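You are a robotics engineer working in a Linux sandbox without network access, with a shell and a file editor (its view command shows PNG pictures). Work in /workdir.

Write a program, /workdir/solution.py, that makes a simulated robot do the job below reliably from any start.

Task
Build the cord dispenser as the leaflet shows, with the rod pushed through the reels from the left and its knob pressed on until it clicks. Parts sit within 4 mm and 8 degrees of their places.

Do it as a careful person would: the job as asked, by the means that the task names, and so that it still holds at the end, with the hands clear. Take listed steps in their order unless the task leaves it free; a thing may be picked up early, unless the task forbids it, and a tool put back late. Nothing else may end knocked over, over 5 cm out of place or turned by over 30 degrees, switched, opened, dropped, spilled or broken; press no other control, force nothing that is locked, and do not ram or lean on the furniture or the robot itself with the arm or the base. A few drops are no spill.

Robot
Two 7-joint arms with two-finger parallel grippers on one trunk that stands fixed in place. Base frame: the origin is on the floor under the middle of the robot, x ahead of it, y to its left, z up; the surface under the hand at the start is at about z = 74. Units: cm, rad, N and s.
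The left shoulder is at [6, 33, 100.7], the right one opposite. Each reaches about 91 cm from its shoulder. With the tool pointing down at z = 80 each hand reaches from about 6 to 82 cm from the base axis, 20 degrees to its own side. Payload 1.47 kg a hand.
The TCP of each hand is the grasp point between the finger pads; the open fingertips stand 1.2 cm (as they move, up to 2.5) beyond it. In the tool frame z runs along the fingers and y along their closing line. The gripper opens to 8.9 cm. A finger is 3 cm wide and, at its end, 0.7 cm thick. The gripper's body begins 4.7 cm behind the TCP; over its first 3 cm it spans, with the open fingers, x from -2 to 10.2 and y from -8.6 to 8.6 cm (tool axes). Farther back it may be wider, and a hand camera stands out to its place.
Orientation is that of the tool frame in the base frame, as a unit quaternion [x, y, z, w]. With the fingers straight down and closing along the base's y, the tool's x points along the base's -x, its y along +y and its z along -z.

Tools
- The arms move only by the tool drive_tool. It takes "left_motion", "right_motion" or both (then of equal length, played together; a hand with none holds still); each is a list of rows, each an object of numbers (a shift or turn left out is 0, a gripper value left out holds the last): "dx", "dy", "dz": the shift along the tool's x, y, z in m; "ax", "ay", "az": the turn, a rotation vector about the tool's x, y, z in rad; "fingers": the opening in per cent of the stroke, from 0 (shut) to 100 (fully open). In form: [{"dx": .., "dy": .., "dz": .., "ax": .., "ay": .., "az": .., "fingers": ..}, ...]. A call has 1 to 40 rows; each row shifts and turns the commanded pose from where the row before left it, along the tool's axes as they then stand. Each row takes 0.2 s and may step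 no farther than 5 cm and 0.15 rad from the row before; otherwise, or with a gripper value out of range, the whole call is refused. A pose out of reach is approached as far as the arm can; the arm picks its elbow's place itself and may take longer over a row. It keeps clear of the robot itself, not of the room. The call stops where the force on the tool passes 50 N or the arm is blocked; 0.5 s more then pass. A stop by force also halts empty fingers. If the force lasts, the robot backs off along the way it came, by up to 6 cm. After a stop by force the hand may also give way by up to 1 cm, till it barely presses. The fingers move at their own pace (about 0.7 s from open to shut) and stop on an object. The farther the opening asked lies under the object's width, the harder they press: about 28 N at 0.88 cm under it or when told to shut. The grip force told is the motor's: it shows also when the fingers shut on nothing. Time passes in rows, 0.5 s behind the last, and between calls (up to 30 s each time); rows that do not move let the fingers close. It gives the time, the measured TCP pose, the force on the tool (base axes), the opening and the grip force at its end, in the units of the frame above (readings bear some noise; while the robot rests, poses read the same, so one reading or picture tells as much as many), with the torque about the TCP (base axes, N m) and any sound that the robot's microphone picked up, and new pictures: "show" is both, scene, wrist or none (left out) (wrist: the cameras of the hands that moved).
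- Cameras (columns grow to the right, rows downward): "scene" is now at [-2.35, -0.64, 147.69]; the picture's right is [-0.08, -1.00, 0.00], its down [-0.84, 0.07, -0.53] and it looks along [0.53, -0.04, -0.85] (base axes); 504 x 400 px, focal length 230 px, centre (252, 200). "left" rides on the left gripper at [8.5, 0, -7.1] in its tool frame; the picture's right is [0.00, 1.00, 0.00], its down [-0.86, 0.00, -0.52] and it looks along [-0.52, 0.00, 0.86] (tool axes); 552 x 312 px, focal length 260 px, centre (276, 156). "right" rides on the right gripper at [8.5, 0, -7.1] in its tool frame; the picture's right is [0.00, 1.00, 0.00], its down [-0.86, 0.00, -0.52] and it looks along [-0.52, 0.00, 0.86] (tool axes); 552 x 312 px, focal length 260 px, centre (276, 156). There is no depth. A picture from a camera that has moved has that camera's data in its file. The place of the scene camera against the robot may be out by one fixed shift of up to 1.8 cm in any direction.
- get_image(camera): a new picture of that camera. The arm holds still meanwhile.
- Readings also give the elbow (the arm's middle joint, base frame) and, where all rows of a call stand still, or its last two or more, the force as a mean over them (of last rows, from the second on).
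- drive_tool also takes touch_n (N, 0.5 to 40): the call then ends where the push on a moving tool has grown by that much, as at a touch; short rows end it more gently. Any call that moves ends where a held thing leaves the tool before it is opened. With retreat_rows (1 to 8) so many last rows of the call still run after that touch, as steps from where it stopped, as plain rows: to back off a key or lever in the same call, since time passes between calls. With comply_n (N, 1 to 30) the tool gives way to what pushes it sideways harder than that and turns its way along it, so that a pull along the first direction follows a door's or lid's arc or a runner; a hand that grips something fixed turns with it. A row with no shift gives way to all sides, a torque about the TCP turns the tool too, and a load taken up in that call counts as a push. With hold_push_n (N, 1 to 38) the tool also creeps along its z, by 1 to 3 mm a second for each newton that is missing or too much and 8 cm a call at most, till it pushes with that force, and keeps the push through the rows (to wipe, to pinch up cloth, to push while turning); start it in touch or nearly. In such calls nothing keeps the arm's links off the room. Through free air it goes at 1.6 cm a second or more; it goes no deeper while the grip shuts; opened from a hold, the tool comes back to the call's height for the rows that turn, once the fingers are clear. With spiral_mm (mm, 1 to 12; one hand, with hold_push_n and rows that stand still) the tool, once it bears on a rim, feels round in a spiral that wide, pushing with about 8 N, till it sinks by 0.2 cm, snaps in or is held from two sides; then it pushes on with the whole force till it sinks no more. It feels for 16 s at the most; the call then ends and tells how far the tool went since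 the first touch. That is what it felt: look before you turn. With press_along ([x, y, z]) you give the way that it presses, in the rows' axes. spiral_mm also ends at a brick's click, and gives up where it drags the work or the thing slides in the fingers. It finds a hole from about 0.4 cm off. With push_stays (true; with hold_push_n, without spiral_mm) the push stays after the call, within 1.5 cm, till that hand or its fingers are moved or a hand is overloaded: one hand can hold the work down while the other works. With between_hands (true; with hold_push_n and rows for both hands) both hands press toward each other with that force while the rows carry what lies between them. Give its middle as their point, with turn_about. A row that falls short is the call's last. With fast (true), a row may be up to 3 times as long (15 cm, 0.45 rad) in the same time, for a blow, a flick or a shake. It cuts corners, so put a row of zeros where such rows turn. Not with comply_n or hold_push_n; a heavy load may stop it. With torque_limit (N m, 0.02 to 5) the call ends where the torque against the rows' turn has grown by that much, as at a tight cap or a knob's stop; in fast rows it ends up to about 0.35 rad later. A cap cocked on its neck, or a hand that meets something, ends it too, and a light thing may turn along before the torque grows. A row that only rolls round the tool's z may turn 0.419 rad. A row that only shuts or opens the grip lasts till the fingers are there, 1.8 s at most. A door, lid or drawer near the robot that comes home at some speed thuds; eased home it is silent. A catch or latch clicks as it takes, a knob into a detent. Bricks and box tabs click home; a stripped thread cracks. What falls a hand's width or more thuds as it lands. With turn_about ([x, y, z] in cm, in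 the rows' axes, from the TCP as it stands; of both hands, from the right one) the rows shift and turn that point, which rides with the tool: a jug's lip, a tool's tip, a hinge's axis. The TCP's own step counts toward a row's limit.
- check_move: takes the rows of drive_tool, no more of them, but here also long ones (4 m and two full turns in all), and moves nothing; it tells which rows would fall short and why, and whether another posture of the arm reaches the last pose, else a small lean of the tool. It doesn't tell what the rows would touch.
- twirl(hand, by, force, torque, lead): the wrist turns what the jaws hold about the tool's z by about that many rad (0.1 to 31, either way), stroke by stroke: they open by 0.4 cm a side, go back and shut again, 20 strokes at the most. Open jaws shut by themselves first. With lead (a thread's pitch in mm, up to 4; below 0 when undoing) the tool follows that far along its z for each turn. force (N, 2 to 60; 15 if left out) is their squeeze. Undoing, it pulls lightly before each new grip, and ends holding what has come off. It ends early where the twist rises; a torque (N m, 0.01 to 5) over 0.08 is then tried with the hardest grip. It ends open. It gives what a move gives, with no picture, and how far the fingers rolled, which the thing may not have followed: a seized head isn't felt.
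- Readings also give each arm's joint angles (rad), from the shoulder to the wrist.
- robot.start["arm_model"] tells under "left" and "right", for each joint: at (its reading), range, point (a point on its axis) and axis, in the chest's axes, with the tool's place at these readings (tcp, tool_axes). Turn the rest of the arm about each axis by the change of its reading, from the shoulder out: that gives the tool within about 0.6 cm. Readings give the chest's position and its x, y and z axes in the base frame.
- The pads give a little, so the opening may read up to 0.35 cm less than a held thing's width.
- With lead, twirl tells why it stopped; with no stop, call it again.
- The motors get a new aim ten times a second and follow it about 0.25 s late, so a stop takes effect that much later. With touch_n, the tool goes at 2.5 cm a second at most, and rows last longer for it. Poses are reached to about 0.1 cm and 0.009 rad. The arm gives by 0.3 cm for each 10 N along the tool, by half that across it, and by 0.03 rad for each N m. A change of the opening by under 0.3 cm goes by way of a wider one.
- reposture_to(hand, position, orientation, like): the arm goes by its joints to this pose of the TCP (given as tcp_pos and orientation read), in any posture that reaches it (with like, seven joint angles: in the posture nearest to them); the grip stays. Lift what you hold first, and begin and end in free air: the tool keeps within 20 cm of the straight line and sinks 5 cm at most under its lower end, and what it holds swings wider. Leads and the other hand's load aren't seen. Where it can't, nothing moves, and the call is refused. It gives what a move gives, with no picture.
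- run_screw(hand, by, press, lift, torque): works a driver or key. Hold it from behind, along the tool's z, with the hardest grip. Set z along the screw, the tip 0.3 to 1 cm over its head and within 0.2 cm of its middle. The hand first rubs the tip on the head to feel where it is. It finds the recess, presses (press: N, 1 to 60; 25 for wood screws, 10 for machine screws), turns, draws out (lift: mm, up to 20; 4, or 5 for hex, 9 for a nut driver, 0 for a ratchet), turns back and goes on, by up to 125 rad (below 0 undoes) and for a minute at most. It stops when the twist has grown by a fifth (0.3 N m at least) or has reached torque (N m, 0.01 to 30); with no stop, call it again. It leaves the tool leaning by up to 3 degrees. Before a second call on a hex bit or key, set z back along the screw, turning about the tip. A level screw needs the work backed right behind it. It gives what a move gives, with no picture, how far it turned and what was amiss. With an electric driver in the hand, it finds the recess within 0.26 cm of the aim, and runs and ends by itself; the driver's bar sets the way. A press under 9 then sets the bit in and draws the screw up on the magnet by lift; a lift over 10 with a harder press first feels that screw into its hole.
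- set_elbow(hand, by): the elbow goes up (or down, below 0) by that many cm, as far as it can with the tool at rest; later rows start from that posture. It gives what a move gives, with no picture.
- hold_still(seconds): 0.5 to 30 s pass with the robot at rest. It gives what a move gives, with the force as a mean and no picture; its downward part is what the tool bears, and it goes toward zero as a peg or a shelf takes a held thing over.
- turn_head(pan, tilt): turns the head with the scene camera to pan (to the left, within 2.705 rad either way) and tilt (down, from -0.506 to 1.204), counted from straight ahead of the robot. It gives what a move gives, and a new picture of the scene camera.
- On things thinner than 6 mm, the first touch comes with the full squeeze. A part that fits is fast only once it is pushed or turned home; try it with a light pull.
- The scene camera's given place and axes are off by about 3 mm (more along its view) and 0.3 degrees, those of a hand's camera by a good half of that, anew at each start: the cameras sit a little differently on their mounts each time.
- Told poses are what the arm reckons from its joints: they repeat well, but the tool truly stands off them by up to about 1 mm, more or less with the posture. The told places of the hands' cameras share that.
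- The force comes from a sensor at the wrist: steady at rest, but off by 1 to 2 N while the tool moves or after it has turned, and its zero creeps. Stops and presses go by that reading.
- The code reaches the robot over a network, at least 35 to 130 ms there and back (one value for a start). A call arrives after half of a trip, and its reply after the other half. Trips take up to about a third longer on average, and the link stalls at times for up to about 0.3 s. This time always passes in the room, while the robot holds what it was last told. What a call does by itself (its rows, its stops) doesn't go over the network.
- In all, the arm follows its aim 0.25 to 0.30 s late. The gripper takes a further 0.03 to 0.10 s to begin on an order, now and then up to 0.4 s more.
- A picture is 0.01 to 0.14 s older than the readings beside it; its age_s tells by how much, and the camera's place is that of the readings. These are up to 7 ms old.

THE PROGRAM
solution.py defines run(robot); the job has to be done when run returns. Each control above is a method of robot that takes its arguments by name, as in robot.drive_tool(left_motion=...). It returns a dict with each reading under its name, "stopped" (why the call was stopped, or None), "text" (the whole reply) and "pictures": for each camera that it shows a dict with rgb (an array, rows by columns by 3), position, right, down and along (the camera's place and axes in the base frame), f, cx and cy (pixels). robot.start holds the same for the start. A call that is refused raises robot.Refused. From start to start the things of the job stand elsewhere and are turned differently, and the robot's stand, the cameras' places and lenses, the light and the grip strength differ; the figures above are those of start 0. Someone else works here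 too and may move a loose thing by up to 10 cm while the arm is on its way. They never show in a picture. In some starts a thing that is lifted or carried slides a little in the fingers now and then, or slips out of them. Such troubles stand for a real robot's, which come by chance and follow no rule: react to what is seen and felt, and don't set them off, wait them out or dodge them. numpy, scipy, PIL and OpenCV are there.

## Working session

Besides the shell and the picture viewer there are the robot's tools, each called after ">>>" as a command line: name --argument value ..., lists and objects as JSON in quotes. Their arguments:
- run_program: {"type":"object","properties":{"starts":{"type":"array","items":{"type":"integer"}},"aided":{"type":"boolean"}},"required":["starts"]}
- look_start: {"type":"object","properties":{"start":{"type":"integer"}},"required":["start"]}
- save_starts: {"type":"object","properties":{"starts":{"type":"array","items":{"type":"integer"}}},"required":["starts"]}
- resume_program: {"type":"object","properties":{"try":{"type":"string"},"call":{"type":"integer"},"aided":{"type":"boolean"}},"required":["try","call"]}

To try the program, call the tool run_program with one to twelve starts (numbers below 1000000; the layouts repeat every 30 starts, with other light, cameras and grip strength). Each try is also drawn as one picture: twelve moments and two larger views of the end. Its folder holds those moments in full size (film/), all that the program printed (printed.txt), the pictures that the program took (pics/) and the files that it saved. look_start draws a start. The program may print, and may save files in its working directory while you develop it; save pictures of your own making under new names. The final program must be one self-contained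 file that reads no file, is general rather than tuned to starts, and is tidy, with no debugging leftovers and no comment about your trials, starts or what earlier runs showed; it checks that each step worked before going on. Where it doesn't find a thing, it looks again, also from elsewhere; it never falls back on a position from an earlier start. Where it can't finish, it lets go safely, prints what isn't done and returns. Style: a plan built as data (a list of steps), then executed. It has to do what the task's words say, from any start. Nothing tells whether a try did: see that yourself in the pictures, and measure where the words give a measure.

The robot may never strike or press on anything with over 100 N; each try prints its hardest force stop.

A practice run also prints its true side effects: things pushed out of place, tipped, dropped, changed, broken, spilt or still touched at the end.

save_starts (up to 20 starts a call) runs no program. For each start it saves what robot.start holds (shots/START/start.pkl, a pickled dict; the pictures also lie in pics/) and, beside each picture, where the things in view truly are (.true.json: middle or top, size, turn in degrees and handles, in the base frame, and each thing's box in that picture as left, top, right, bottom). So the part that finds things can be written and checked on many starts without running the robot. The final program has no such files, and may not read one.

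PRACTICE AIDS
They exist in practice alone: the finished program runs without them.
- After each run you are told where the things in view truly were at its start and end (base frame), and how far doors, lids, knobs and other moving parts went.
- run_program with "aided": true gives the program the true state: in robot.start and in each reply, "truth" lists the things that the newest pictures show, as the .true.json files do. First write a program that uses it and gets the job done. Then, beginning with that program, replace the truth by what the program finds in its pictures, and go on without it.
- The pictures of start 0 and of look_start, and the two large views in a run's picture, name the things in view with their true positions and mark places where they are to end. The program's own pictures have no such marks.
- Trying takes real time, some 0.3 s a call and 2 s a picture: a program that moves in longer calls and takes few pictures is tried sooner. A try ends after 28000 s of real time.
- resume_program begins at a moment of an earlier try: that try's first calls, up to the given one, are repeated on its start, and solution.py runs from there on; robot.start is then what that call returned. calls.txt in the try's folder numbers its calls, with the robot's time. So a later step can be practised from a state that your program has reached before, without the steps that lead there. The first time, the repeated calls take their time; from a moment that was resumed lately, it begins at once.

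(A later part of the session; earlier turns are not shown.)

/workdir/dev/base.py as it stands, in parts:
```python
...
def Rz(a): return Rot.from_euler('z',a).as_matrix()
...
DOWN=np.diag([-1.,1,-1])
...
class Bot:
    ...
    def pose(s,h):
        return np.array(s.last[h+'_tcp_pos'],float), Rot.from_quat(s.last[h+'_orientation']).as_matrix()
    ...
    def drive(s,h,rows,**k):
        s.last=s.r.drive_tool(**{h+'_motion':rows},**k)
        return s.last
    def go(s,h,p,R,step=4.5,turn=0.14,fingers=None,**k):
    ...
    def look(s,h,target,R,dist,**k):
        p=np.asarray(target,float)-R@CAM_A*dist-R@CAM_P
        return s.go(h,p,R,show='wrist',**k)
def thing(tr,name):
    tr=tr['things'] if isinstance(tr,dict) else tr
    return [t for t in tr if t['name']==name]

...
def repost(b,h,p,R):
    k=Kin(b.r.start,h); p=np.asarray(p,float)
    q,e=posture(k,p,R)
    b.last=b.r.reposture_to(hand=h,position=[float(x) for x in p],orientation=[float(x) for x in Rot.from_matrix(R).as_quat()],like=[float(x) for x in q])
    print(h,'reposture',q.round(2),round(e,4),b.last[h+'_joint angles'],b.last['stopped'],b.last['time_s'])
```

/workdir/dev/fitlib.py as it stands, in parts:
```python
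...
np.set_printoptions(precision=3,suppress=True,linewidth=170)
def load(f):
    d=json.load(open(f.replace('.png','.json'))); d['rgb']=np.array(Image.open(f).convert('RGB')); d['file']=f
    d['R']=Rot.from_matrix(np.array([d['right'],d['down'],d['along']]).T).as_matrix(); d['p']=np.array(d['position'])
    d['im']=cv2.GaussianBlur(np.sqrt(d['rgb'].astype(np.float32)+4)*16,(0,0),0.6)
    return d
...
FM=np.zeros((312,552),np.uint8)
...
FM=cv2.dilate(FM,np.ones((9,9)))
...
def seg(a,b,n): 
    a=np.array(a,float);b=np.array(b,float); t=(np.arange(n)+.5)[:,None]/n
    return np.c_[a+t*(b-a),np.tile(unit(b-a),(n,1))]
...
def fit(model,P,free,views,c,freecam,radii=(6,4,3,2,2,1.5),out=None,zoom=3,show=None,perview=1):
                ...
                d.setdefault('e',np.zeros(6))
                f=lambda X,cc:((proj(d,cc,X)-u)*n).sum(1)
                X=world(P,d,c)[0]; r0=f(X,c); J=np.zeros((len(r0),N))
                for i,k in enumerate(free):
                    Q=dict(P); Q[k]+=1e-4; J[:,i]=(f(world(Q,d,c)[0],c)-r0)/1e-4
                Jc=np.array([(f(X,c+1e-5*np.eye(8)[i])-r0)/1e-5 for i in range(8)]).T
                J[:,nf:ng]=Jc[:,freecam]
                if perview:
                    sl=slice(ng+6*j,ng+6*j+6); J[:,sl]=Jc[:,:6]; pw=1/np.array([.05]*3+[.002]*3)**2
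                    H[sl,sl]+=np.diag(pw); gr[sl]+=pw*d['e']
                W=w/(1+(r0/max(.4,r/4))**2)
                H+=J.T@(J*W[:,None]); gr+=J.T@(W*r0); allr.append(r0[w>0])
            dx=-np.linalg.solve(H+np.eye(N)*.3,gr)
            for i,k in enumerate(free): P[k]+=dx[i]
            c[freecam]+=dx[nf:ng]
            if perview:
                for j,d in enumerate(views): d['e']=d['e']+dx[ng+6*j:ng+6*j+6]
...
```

View /tmp/e.png

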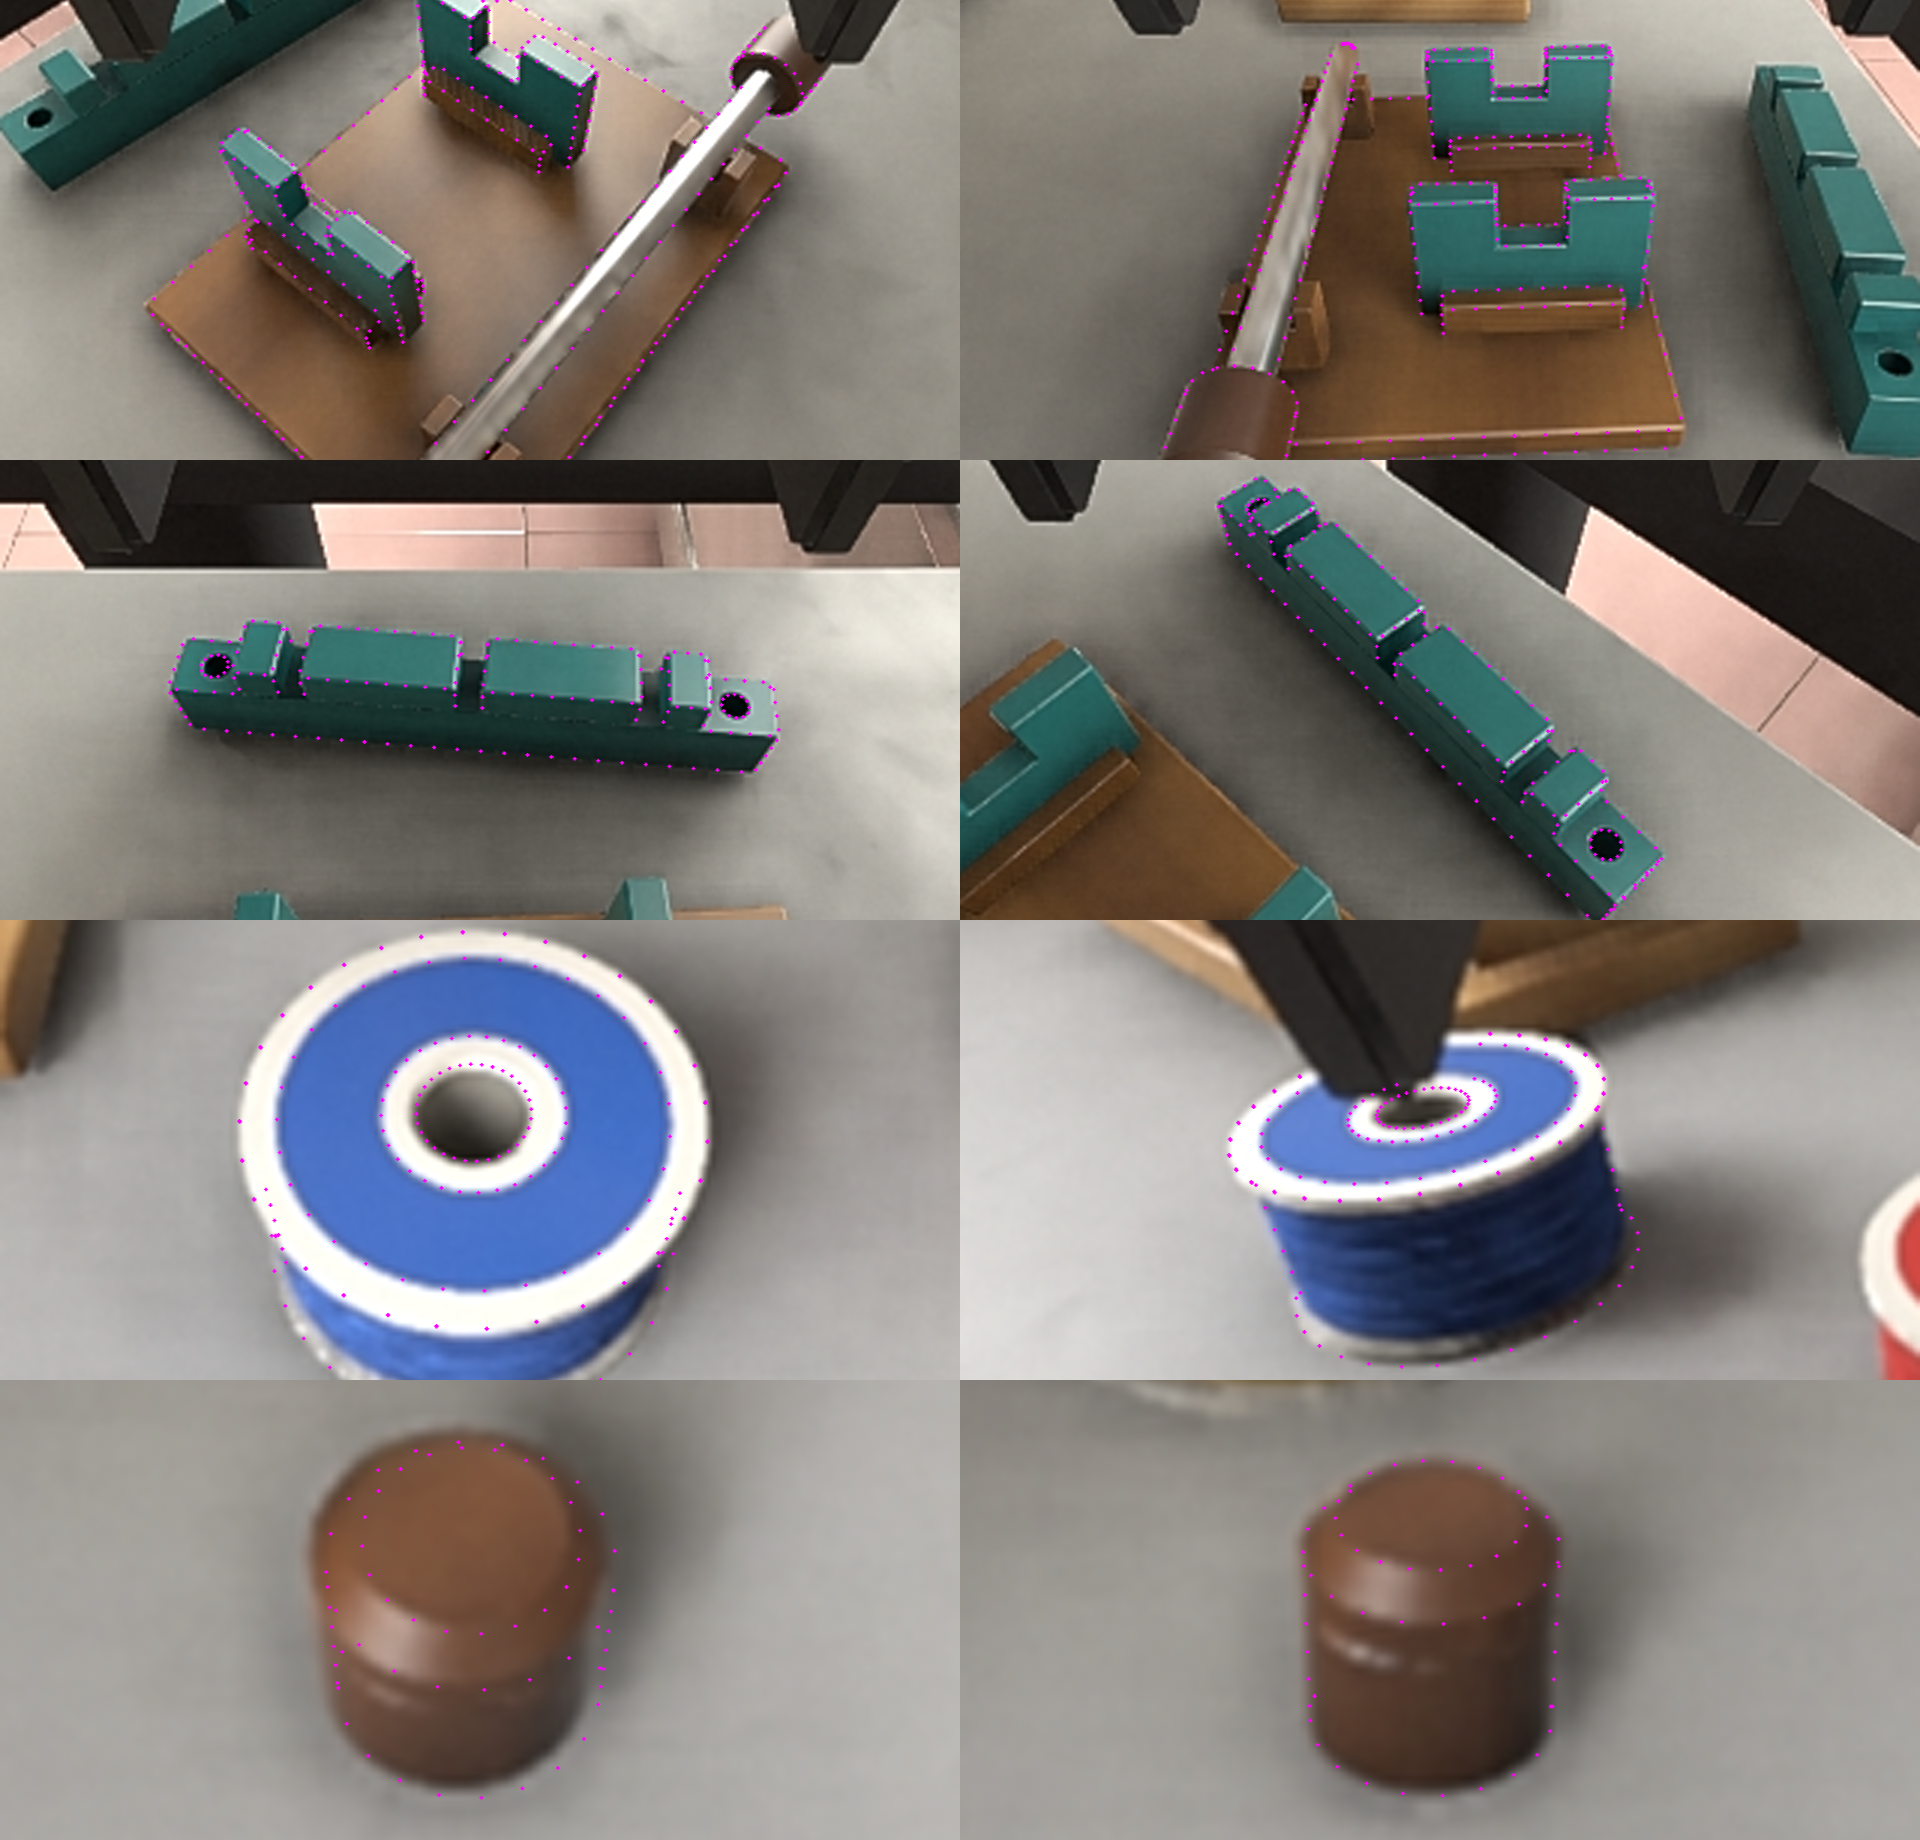

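```bash
cd /workdir
python3 - <<'E'
from PIL import Image
import numpy as np,cv2
ims=[np.array(Image.open(f'/workdir/runs/006_start3/pics/{n:03d}_left.png').convert('RGB')) for n in (4,29,34)]
out=[]
for im,(x0,x1) in zip(ims,((20,220),(120,320),(176,376))):
    c=im[150:312,x0:x1]; c=(255*(c/255.)**0.55).astype('uint8')
    out.append(cv2.resize(c,None,fx=3.3,fy=3.3,interpolation=cv2.INTER_CUBIC))
Image.fromarray(np.hstack(out)).save('/tmp/a.png')
E
```

```text
(no output)
```

View /tmp/a.png

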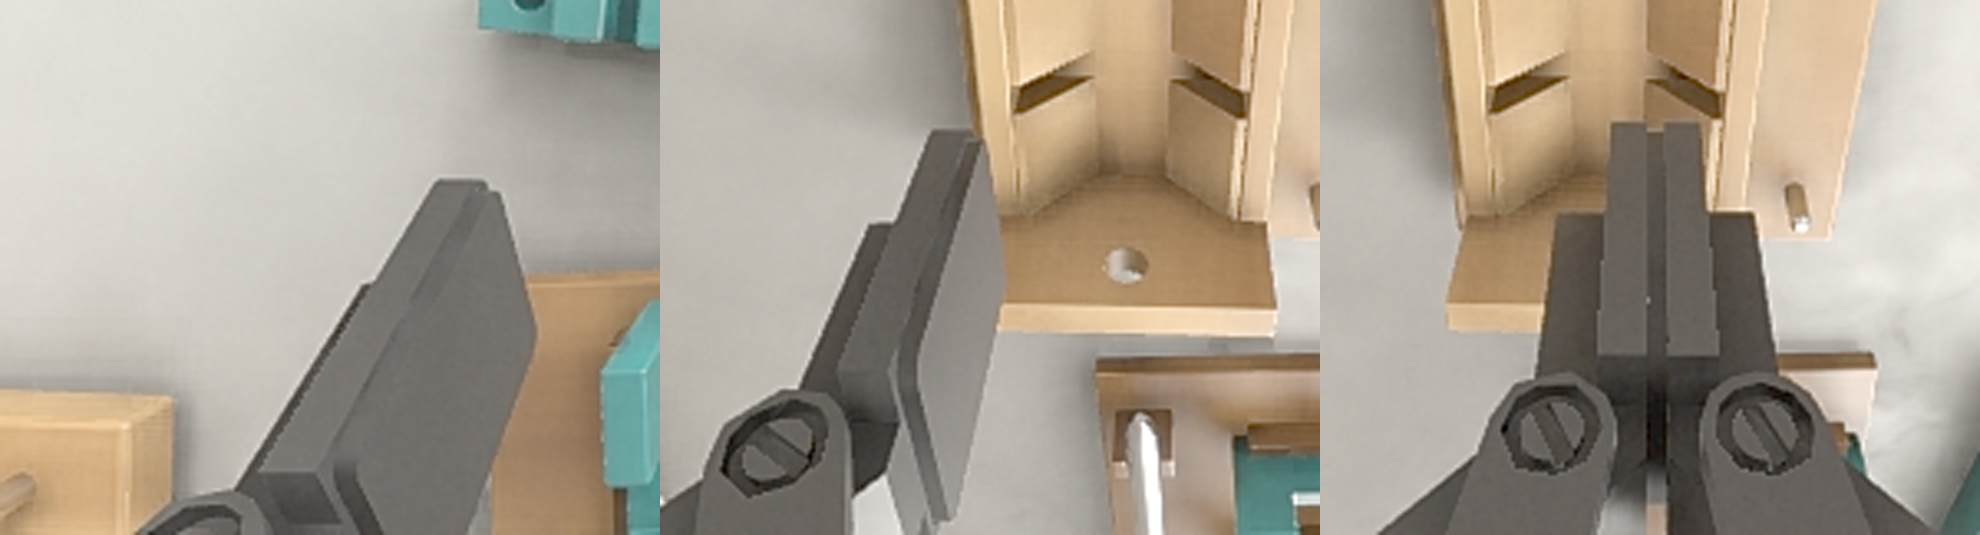

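```bash
cd /workdir/dev; sed -i 's/np.sqrt(d\[.rgb.\].astype(np.float32)+4)\*16/d["rgb"].astype(np.float32)/' fitlib.py; cat > fit_fing.py <<'E'
from fitlib import *
import fitlib
fitlib.FM[:]=0
V=[];rel=[]
for i in range(30):
    s=pickle.load(open(f'/workdir/shots/{i}/start.pkl','rb'))
    for h in ('left','right'):
        d=load(f'/workdir/shots/{i}/pics/000_{h}.png'); R=Rot.from_quat(s[h+'_orientation']).as_matrix()
        rel.append(np.r_[R.T@(d['p']-s[h+'_tcp_pos']),Rot.from_matrix(R.T@d['R']).as_rotvec(),(R.T@d['R'])[:,2],d['f'],s[h+'_opening']]); V.append(d)
rel=np.array(rel); print(rel.mean(0).round(4),rel.std(0).round(4),rel[:,9].min(),rel[:,9].max(),sep='\n')
for d in V: d['p']=rel[:,:3].mean(0); d['R']=Rot.from_rotvec(rel[:,3:6].mean(0)).as_matrix()
def model(P,o):
    g=type('g',(),P); E=[]; w=4.44
    for s in (1,-1):
        E+=[seg([g.fx,s*(w+.25),g.tz],[g.fx,s*(w+g.ft-.08),g.tz],5),seg([g.fx,s*(w+g.ft),g.tz-.15],[g.fx,s*(w+g.ft),g.tz-2.0],14),
            seg([1.1,s*(w+g.w0),g.pz],[-1.2,s*(w+g.w0),g.pz],14),seg([-g.px,s*(w+g.w0),g.pz-.3],[-g.px,s*(w+g.w0),g.pz-2.8],14),
            seg([g.rx,s*(w+g.rt),g.tz-2.6],[g.rx,s*(w+g.rt),g.tz-4.4],12)]
    return np.vstack(E),[]
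P=dict(x=0,y=0,z=0,yaw=0,fx=1.5,ft=.7,tz=1.22,pz=1.15,px=1.45,w0=0,rx=.8,rt=1.25)
import fitlib
P,c=fit(model,P,['ft','tz','pz','px','rt'],V,np.zeros(8),[],radii=(10,6,4,3,2,1.5),out='/tmp/a.png',show=(0,6,7,9),zoom=3)
e=np.array([d['e'] for d in V]); print(e.mean(0),e.std(0),e[6],e[7],sep='\n')
E
sed -i 's/np.array(\[.05\]\*3+\[.002\]\*3)/np.array(PRIOR)/; s/^def load/PRIOR=[.05]*3+[.002]*3\ndef load/' fitlib.py; sed -i 's/^import fitlib$/import fitlib; fitlib.PRIOR=[.3]*3+[.006]*3/' fit_fing.py; python3 fit_fing.py
```

```text
[  8.51    0.019  -7.056  -0.426  -0.426   1.528  -0.517   0.      0.856 259.6     8.878]
[0.079 0.086 0.019 0.001 0.001 0.001 0.001 0.001 0.001 0.    0.006]
259.6
259.6
mad 0.071 {'ft': 0.765, 'tz': 1.056, 'pz': 1.061, 'px': 1.443, 'rt': 1.386} cam [0. 0. 0. 0. 0. 0. 0. 0.]
[-0.051  0.018  0.011  0.    -0.     0.   ]
[0.091 0.11  0.194 0.001 0.001 0.002]
[-0.113 -0.2   -0.167  0.001  0.001 -0.002]
[ 0.025  0.228  0.384 -0.001 -0.001 -0.001]
```

View /tmp/a.png

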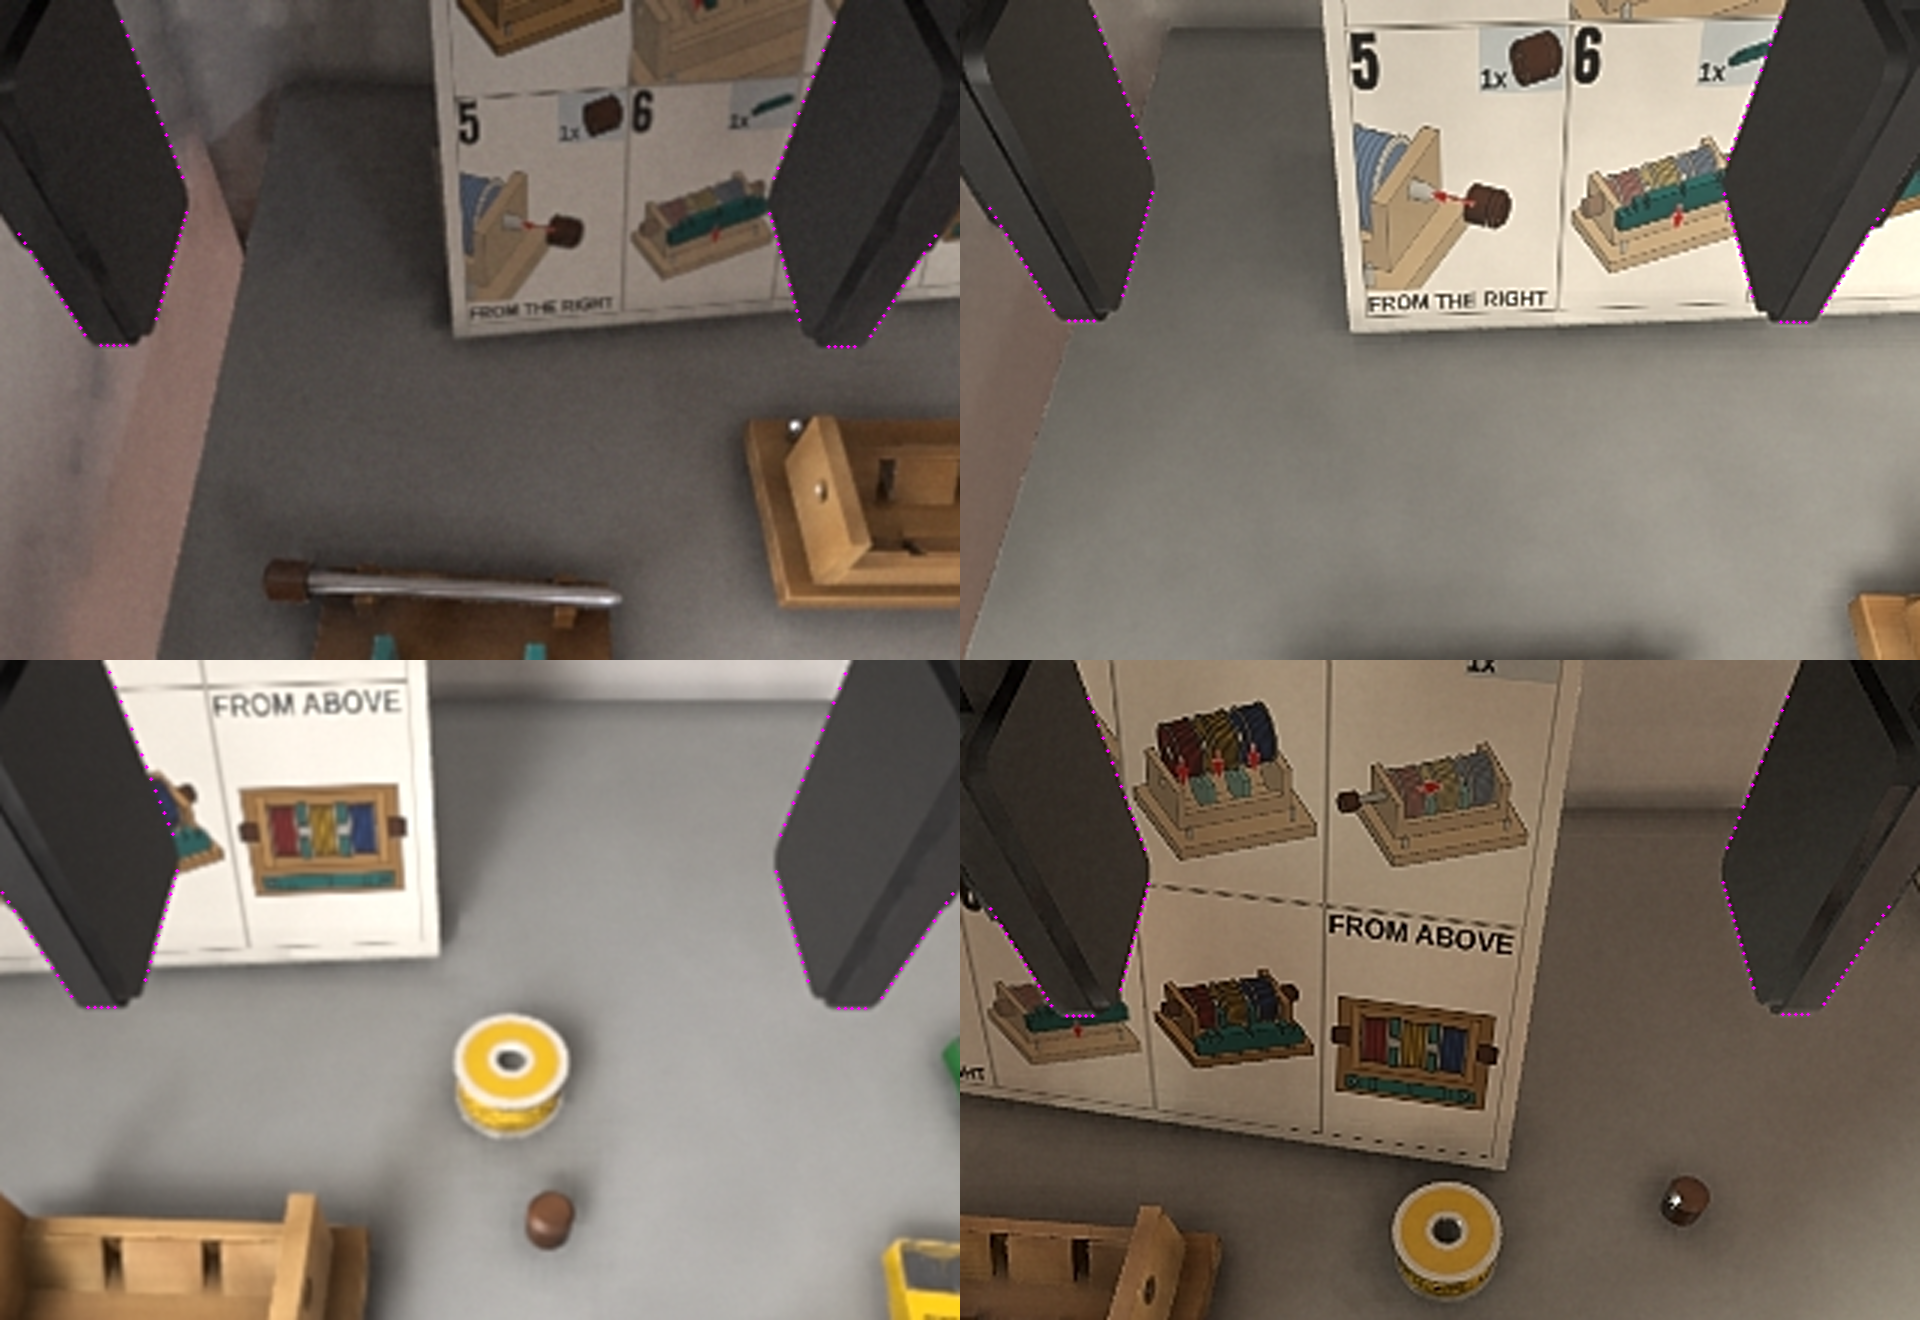

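```bash
cd /workdir; cat dev/base.py > solution.py; cat >> solution.py <<'E'
def run(robot):
    b=Bot(robot); log=[]
    def shot(h):
        b.drive(h,[{}]*2,show='wrist'); log.append(b.last)
        p,R=b.pose(h); c=b.last['pictures'][h]
        print('rel',(R.T@(c['position']-p)).round(3),Rot.from_matrix(R.T@np.array([c['right'],c['down'],c['along']]).T).as_rotvec().round(4),p,b.last[h+'_elbow'])
    B=np.array(thing(robot.start['truth'],'dispenser base')[0]['centre']); yaw=np.radians(thing(robot.start['truth'],'dispenser base')[0]['yaw'])
    Q=Rz(yaw); W=lambda x,y,z:np.r_[B[:2],74]+Q@[x,y,z]
    b.go('right',[35,-40,105],DOWN)
    repost(b,'left',[42,10,98],Rz(np.pi)@DOWN)
    for a in (1.57,2.3,3.14,3.9,4.71):
        b.look('left',B,Rz(a)@DOWN,20); shot('left')
    # small moves
    for d in (0.02,)*4+(-0.02,)*4+(0.05,)*3+(-0.05,)*3:
        b.drive('left',[dict(dx=d/100)]); p,R=b.pose('left'); print(d,p,Rot.from_matrix(R@DOWN.T).as_rotvec().round(4))
    for d in (0.003,)*4+(-0.003,)*4:
        b.drive('left',[dict(ay=d)]); p,R=b.pose('left'); print(d,p,Rot.from_matrix(R@DOWN.T).as_rotvec().round(4))
    T=Rz(yaw+2*np.pi)@DOWN
    print(b.last['text'])
    for name,pt,h in (('table',(0,-8,0),0),('plate',(0,-4.4,0),1.4),('wall',(-6.5,1.15,0),6.2)):
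        b.go('left',W(*pt)+[0,0,11],T,fingers=0); b.go('left',W(*pt)+[0,0,h+3.2],T)
        r=b.go('left',W(*pt)+[0,0,h+1.5],T,step=.1,touch_n=3); print(name,r['left_tcp_pos'],r['left_force'])
        b.go('left',W(*pt)+[0,0,11],T)
    b.go('left',W(0,1.15,11),T,fingers=100)
    b.go('left',W(0,1.15,3.7),T,touch_n=8)
    r=b.drive('left',[dict(fingers=0)]); print('grip',r['left_opening'],r['left_grasp_force'],r['left_force'])
    f0=robot.hold_still(seconds=.5)['left_force']
    b.go('left',W(0,1.15,8.7),T)
    print('weight',f0,robot.hold_still(seconds=.5)['left_force']); shot('left')
    T=Rz(1.5*np.pi)@DOWN
    b.go('left',[47,4,82.7],T)
    b.go('left',[47,4,78.2],T)
    b.go('left',[47,4,77.2],T,step=.2,touch_n=8)
    b.drive('left',[dict(fingers=100)])
    b.go('left',[47,4,92],T); shot('left')
    pickle.dump((robot.start,log),open('log.pkl','wb'))
E
```

```text
(no output)
```

>>> run_program --starts '[18]' --aided true

```text
start 18: the program ran to its end; ended at 87 s after 61 calls; force stops 5, the hardest at 75 N; side effects: none; picture: runs/007_start18/film.png
truly, at the start (base frame, cm): dispenser base middle [52.5, 6.1, 77.1], turned -103.0 degrees; divider middle [34.2, 31.6, 76.6], turned -69.0 degrees; divider middle [36.7, 25.0, 76.6], turned -69.0 degrees; red cord reel middle [35.1, -18.8, 75.5], turned -2.0 degrees; yellow cord reel middle [52.6, -15.1, 75.5], turned 127.0 degrees; blue cord reel middle [35.6, -5.9, 75.5], turned 10.0 degrees; reel rod middle [40.7, 31.5, 76.7], turned 21.0 degrees; cord comb middle [35.3, 5.8, 75.5], turned 35.0 degrees; rod knob middle [42.1, -15.4, 75.1], turned 61.0 degrees; parts rest middle [37.6, 29.1, 75.4], turned -69.0 degrees; yellow sample case middle [45.0, -37.5, 74.8],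 turned -6.0 degrees; leaflet middle [77.6, 4.7, 87.3], turned -98.0 degrees
truly, at the end (base frame, cm): dispenser base middle [45.6, 0.6, 77.1], turned -110.0 degrees; divider middle [34.2, 31.6, 76.6], turned -69.0 degrees; divider middle [36.7, 25.0, 76.6], turned -69.0 degrees; red cord reel middle [35.1, -18.8, 75.5], turned -2.0 degrees; yellow cord reel middle [52.6, -15.1, 75.5], turned 127.0 degrees; blue cord reel middle [34.8, -6.4, 75.5], turned 8.0 degrees; reel rod middle [40.7, 31.5, 76.7], turned 21.0 degrees; cord comb middle [35.3, 5.8, 75.5], turned 35.0 degrees; rod knob middle [42.1, -15.4, 75.1], turned 61.0 degrees; leaflet middle [77.6, 4.7, 87.3], turned -98.0 degrees; yellow sample case middle [45.0, -37.5, 74.8], turned -6.0 degrees; parts rest middle [37.6, 29.1, 75.4], turned -69.0 degrees; brown mailer left inner wall middle [43.7, -48.6, 74.1], turned to 0.0 degrees (shut 90.0, open 0.0); brown mailer left wall top middle [43.7, -52.0, 74.1], turned to 0.0 degrees (shut 90.0, open 0.0); brown mailer left front ear middle [35.3, -56.6, 74.1], turned to -0.0 degrees (shut 90.0, open 0.0); brown mailer left outer wall middle [43.7, -55.5, 74.1], turned to -0.0 degrees (shut 90.0, open 0.0)
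truly, parts that move: brown mailer left inner wall turns from 90 (shut) to 0 (open) degrees: 0 at the start, 0 to 0 on the way, 0 at the end; brown mailer left wall top turns from 90 (shut) to 0 (open) degrees: 0 at the start, 0 to 0 on the way, 0 at the end; brown mailer left front ear turns from 90 (shut) to 0 (open) degrees: -0 at the start, -0 to -0 on the way, -0 at the end; brown mailer left outer wall turns from 90 (shut) to 0 (open) degrees: -0 at the start, -0 to -0 on the way, -0 at the end
err [ 0.07 -0.09 -0.06] 0.63 None F [-0.3, -0.2, -0.3] open 0.0 [0.724, 0.375, -0.353, 1.93, 0.169, 0.873, 1.621] t 64.3
left go [55.08 12.17 83.4 ] err [-0.01 -0.    0.1 ] 0.27 None F [0.1, 0.1, 0.4] open 0.0 [0.726, 0.393, -0.349, 1.955, 0.175, 0.822, 1.628] t 65.1
left go [55.08 12.17 81.7 ] err [0.01 0.09 0.05] 0.29 None F [0.0, 0.0, 0.0] open 0.0 [0.714, 0.421, -0.337, 1.97, 0.197, 0.777, 1.609] t 69.6
wall [55.09, 12.26, 81.75] [0.0, 0.0, 0.0]
left go [55.08 12.17 85.  ] err [-0.04  0.01 -0.04] 0.37 None F [-0.2, -0.1, -0.4] open 0.0 [0.73, 0.365, -0.353, 1.95, 0.161, 0.85, 1.637] t 70.4
left go [53.62  5.84 85.  ] err [ 0.08 -0.    0.01] 0.14 None F [0.2, 0.3, -0.1] open 8.87 [0.799, 0.412, -0.312, 1.873, 0.159, 0.883, 1.751] t 71.5
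left go [53.62  5.84 77.7 ] err [-0.1   0.04  3.79] 0.35 stopped in row 2 (left hand): the force on the tool changed by as much as was asked; the commanded pose now lies on the row's line, as far along as the tool got F [-0.7, 0.3, 1.1] open 8.87 [0.785, 0.468, -0.293, 1.901, 0.185, 0.803, 1.733] t 73.9
grip 0.0 20.8 [-3.2, -1.2, 24.1]
left go [53.62  5.84 82.7 ] err [-0.03 -0.38  0.46] 0.7 None F [-4.6, -4.3, 29.5] open 0.0 [0.796, 0.438, -0.3, 1.894, 0.175, 0.822, 1.749] t 77.2
weight [-3.0, -1.2, 24.0] [-4.9, -5.0, 29.4]
rel [ 8.475 -0.107 -7.06 ] [-0.4259 -0.4261  1.5273] [53.58  5.47 83.15] [18.99, 21.89, 125.1]
left go [47.   4.  82.7] err [4.79 2.08 0.11] 8.3 stopped in row 2 (left hand): the force on the tool passed its limit at 50 N (the readings are from after the stop); the commanded pose is now the measured one F [0.7, -0.4, 0.3] open 0.93 [0.831, 0.401, -0.321, 1.96, 0.161, 0.813, 1.848] t 80.4
left go [47.   4.  78.2] err [4.07 1.82 4.56] 3.6 stopped in row 2 (left hand): the force on the tool passed its limit at 50 N (the readings are from after the stop); the commanded pose is now the measured one F [-0.6, -1.0, 0.1] open 0.0 [0.869, 0.367, -0.34, 2.026, 0.152, 0.74, 1.963] t 81.5
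left go [47.   4.  77.2] err [4.07 1.89 5.56] 3.34 stopped in row 4 (left hand): the force on the tool changed by as much as was asked; the commanded pose now lies on the row's line, as far along as the tool got F [-0.1, 0.1, 0.8] open 0.0 [0.869, 0.367, -0.34, 2.028, 0.154, 0.742, 1.965] t 82.9
left go [47.  4. 92.] err [-0.01  0.01  0.03] 0.2 None F [0.3, 0.0, 0.3] open 8.87 [0.946, 0.162, -0.346, 1.993, 0.063, 0.997, 2.145] t 85.7
rel [ 8.5   -0.126 -7.056] [-0.4277 -0.4262  1.5268] [47.    4.   92.04] [13.11, 26.19, 128.78]
```

```bash
cd /workdir; cat runs/007_start18/printed.txt | cut -c1-230 | grep -v -E "^(right_|chest|head|left_)" | head -64
```

```text
right go [ 35. -40. 105.] err [-0.04 -0.02 -0.05] 0.26 None F [0.1, 0.5, 0.0] open 8.87 [0.777, -0.881, -0.667, 2.323, -0.494, 1.578, -2.833] t 2.0
left reposture [ 0.57 -0.15  0.    2.16 -0.    1.13  0.57] 0.0 [0.609, -0.145, -0.038, 2.161, -0.005, 1.131, 0.574] None 6.5
left go [52.5   4.3  87.14] err [ 0.06 -0.14  0.1 ] 0.51 None F [-0.2, 0.0, -0.2] open 8.87 [0.518, 0.356, 0.04, 1.862, -0.017, 0.922, -1.012] t 9.6
rel [ 8.511  0.132 -7.059] [-0.4259 -0.4244  1.5278] [52.56  4.2  87.22] [19.0, 25.29, 126.39]
left go [53.7   4.76 87.14] err [-0.01 -0.01  0.01] 0.21 None F [0.1, 0.1, -0.6] open 8.87 [0.59, 0.379, -0.063, 1.831, 0.028, 0.932, -0.323] t 12.4
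rel [ 8.409  0.099 -7.055] [-0.4261 -0.4253  1.5282] [53.69  4.78 87.19] [19.19, 24.58, 126.0]
left go [54.3   6.1  87.14] err [-0.03 -0.08 -0.07] 0.12 None F [-0.1, 0.2, -0.4] open 8.87 [0.67, 0.38, -0.182, 1.838, 0.086, 0.93, 0.45] t 15.3
rel [ 8.4   0.02 -7.05] [-0.4257 -0.4258  1.5282] [54.28  6.03 87.07] [18.88, 23.99, 126.02]
left go [53.81  7.34 87.14] err [ 0.    0.04 -0.01] 0.26 None F [0.0, 0.2, -0.4] open 8.87 [0.754, 0.356, -0.29, 1.881, 0.126, 0.922, 1.169] t 18.2
rel [ 8.396 -0.051 -7.066] [-0.4263 -0.4247  1.528 ] [53.82  7.38 87.12] [17.89, 23.9, 126.39]
left go [52.5   7.9  87.14] err [-0.06  0.02  0.01] 0.32 None F [-0.1, 0.3, -0.2] open 8.87 [0.864, 0.323, -0.4, 1.943, 0.157, 0.908, 1.958] t 21.2
rel [ 8.5   -0.13  -7.048] [-0.4262 -0.4265  1.5274] [52.47  7.93 87.17] [16.6, 23.82, 126.99]
0.02 [52.46  7.93 87.17] [-0.      0.0022 -1.5708]
0.02 [52.46  7.93 87.17] [-0.      0.0022 -1.5708]
0.02 [52.56  7.97 87.19] [-0.      0.0022 -1.5708]
0.02 [52.55  7.96 87.18] [-0.      0.0022 -1.5708]
-0.02 [52.55  7.96 87.19] [-0.      0.0022 -1.5708]
-0.02 [52.55  7.96 87.19] [-0.      0.0022 -1.5708]
-0.02 [52.55  7.96 87.19] [-0.      0.0022 -1.5708]
-0.02 [52.55  7.96 87.19] [-0.      0.0022 -1.5708]
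0.05 [52.55  7.96 87.19] [-0.      0.0022 -1.5708]
0.05 [52.55  8.07 87.17] [-0.      0.0022 -1.5708]
0.05 [52.55  8.06 87.18] [-0.      0.0022 -1.5708]
-0.05 [52.55  8.06 87.17] [-0.      0.0022 -1.5708]
-0.05 [52.55  7.96 87.17] [-0.      0.0022 -1.5708]
-0.05 [52.55  7.97 87.16] [-0.      0.0022 -1.5708]
0.003 [52.55  7.96 87.17] [-0.      0.0022 -1.5708]
0.003 [52.46  7.91 87.17] [ 0.0044  0.0111 -1.5708]
0.003 [52.46  7.91 87.16] [ 0.0044  0.0111 -1.5708]
0.003 [52.46  7.91 87.17] [ 0.0044  0.0111 -1.5708]
-0.003 [52.46  7.91 87.17] [ 0.0044  0.0111 -1.5708]
-0.003 [52.46  7.91 87.17] [ 0.0044  0.0111 -1.5708]
-0.003 [52.46  7.91 87.17] [ 0.0044  0.0111 -1.5708]
-0.003 [52.46  7.92 87.16] [-0.      0.0022 -1.5708]
time_s: 40.7
left joints allow a turn about the tool's z of: [5.236, -1.571]
left go [44.71  7.9  85.  ] err [0.02 0.02 0.04] 0.33 None F [-0.2, 0.2, -0.5] open 0.0 [0.927, 0.147, -0.354, 2.239, 0.066, 0.764, 1.869] t 41.7
left go [44.71  7.9  77.2 ] err [-0.15 -0.19  4.38] 0.59 stopped in row 2 (left hand): the force on the tool passed its limit at 50 N (the readings are from after the stop); the commanded pose is now the measured one F [0.0, 0.0, 
left go [44.71  7.9  75.5 ] err [ 0.08 -0.21  4.06] 0.48 stopped in row 1 (left hand): the force on the tool changed by as much as was asked; the commanded pose now lies on the row's line, as far along as the tool got F [-1.6, 0.1
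table [44.79, 7.69, 79.56] [-1.6, 0.1, 3.9]
left go [44.71  7.9  85.  ] err [-0.16  0.1  -0.15] 0.67 None F [0.0, -0.4, -0.4] open 0.0 [0.911, 0.138, -0.34, 2.255, 0.073, 0.749, 1.857] t 53.2
left go [48.21  7.09 85.  ] err [-0.01 -0.02  0.08] 0.32 None F [-0.1, -0.2, -0.1] open 0.0 [0.876, 0.248, -0.337, 2.103, 0.113, 0.806, 1.808] t 54.0
left go [48.21  7.09 78.6 ] err [ 0.36 -0.09  4.13] 0.71 stopped in row 2 (left hand): the force on the tool passed its limit at 75 N (the readings are from after the stop); the commanded pose is now the measured one F [-1.2, 0.7,
left go [48.21  7.09 76.9 ] err [ 0.58 -0.1   5.84] 0.99 stopped in row 4 (left hand): the force on the tool changed by as much as was asked; the commanded pose now lies on the row's line, as far along as the tool got F [-1.6, 0.9
plate [48.79, 6.99, 82.74] [-1.6, 0.9, 3.2]
left go [48.21  7.09 85.  ] err [-0.01 -0.06 -0.02] 0.42 None F [0.0, 0.1, -0.1] open 0.0 [0.871, 0.246, -0.33, 2.11, 0.11, 0.796, 1.822] t 63.2
left go [55.08 12.17 85.  ] err [ 0.07 -0.09 -0.06] 0.63 None F [-0.3, -0.2, -0.3] open 0.0 [0.724, 0.375, -0.353, 1.93, 0.169, 0.873, 1.621] t 64.3
left go [55.08 12.17 83.4 ] err [-0.01 -0.    0.1 ] 0.27 None F [0.1, 0.1, 0.4] open 0.0 [0.726, 0.393, -0.349, 1.955, 0.175, 0.822, 1.628] t 65.1
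left go [55.08 12.17 81.7 ] err [0.01 0.09 0.05] 0.29 None F [0.0, 0.0, 0.0] open 0.0 [0.714, 0.421, -0.337, 1.97, 0.197, 0.777, 1.609] t 69.6
wall [55.09, 12.26, 81.75] [0.0, 0.0, 0.0]
left go [55.08 12.17 85.  ] err [-0.04  0.01 -0.04] 0.37 None F [-0.2, -0.1, -0.4] open 0.0 [0.73, 0.365, -0.353, 1.95, 0.161, 0.85, 1.637] t 70.4
left go [53.62  5.84 85.  ] err [ 0.08 -0.    0.01] 0.14 None F [0.2, 0.3, -0.1] open 8.87 [0.799, 0.412, -0.312, 1.873, 0.159, 0.883, 1.751] t 71.5
left go [53.62  5.84 77.7 ] err [-0.1   0.04  3.79] 0.35 stopped in row 2 (left hand): the force on the tool changed by as much as was asked; the commanded pose now lies on the row's line, as far along as the tool got F [-0.7, 0.3
grip 0.0 20.8 [-3.2, -1.2, 24.1]
left go [53.62  5.84 82.7 ] err [-0.03 -0.38  0.46] 0.7 None F [-4.6, -4.3, 29.5] open 0.0 [0.796, 0.438, -0.3, 1.894, 0.175, 0.822, 1.749] t 77.2
weight [-3.0, -1.2, 24.0] [-4.9, -5.0, 29.4]
rel [ 8.475 -0.107 -7.06 ] [-0.4259 -0.4261  1.5273] [53.58  5.47 83.15] [18.99, 21.89, 125.1]
left go [47.   4.  82.7] err [4.79 2.08 0.11] 8.3 stopped in row 2 (left hand): the force on the tool passed its limit at 50 N (the readings are from after the stop); the commanded pose is now the measured one F [0.7, -0.4, 0.3] o
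left go [47.   4.  78.2] err [4.07 1.82 4.56] 3.6 stopped in row 2 (left hand): the force on the tool passed its limit at 50 N (the readings are from after the stop); the commanded pose is now the measured one F [-0.6, -1.0, 0.1] 
left go [47.   4.  77.2] err [4.07 1.89 5.56] 3.34 stopped in row 4 (left hand): the force on the tool changed by as much as was asked; the commanded pose now lies on the row's line, as far along as the tool got F [-0.1, 0.1, 0.8]
left go [47.  4. 92.] err [-0.01  0.01  0.03] 0.2 None F [0.3, 0.0, 0.3] open 8.87 [0.946, 0.162, -0.346, 1.993, 0.063, 0.997, 2.145] t 85.7
rel [ 8.5   -0.126 -7.056] [-0.4277 -0.4262  1.5268] [47.    4.   92.04] [13.11, 26.19, 128.78]
```

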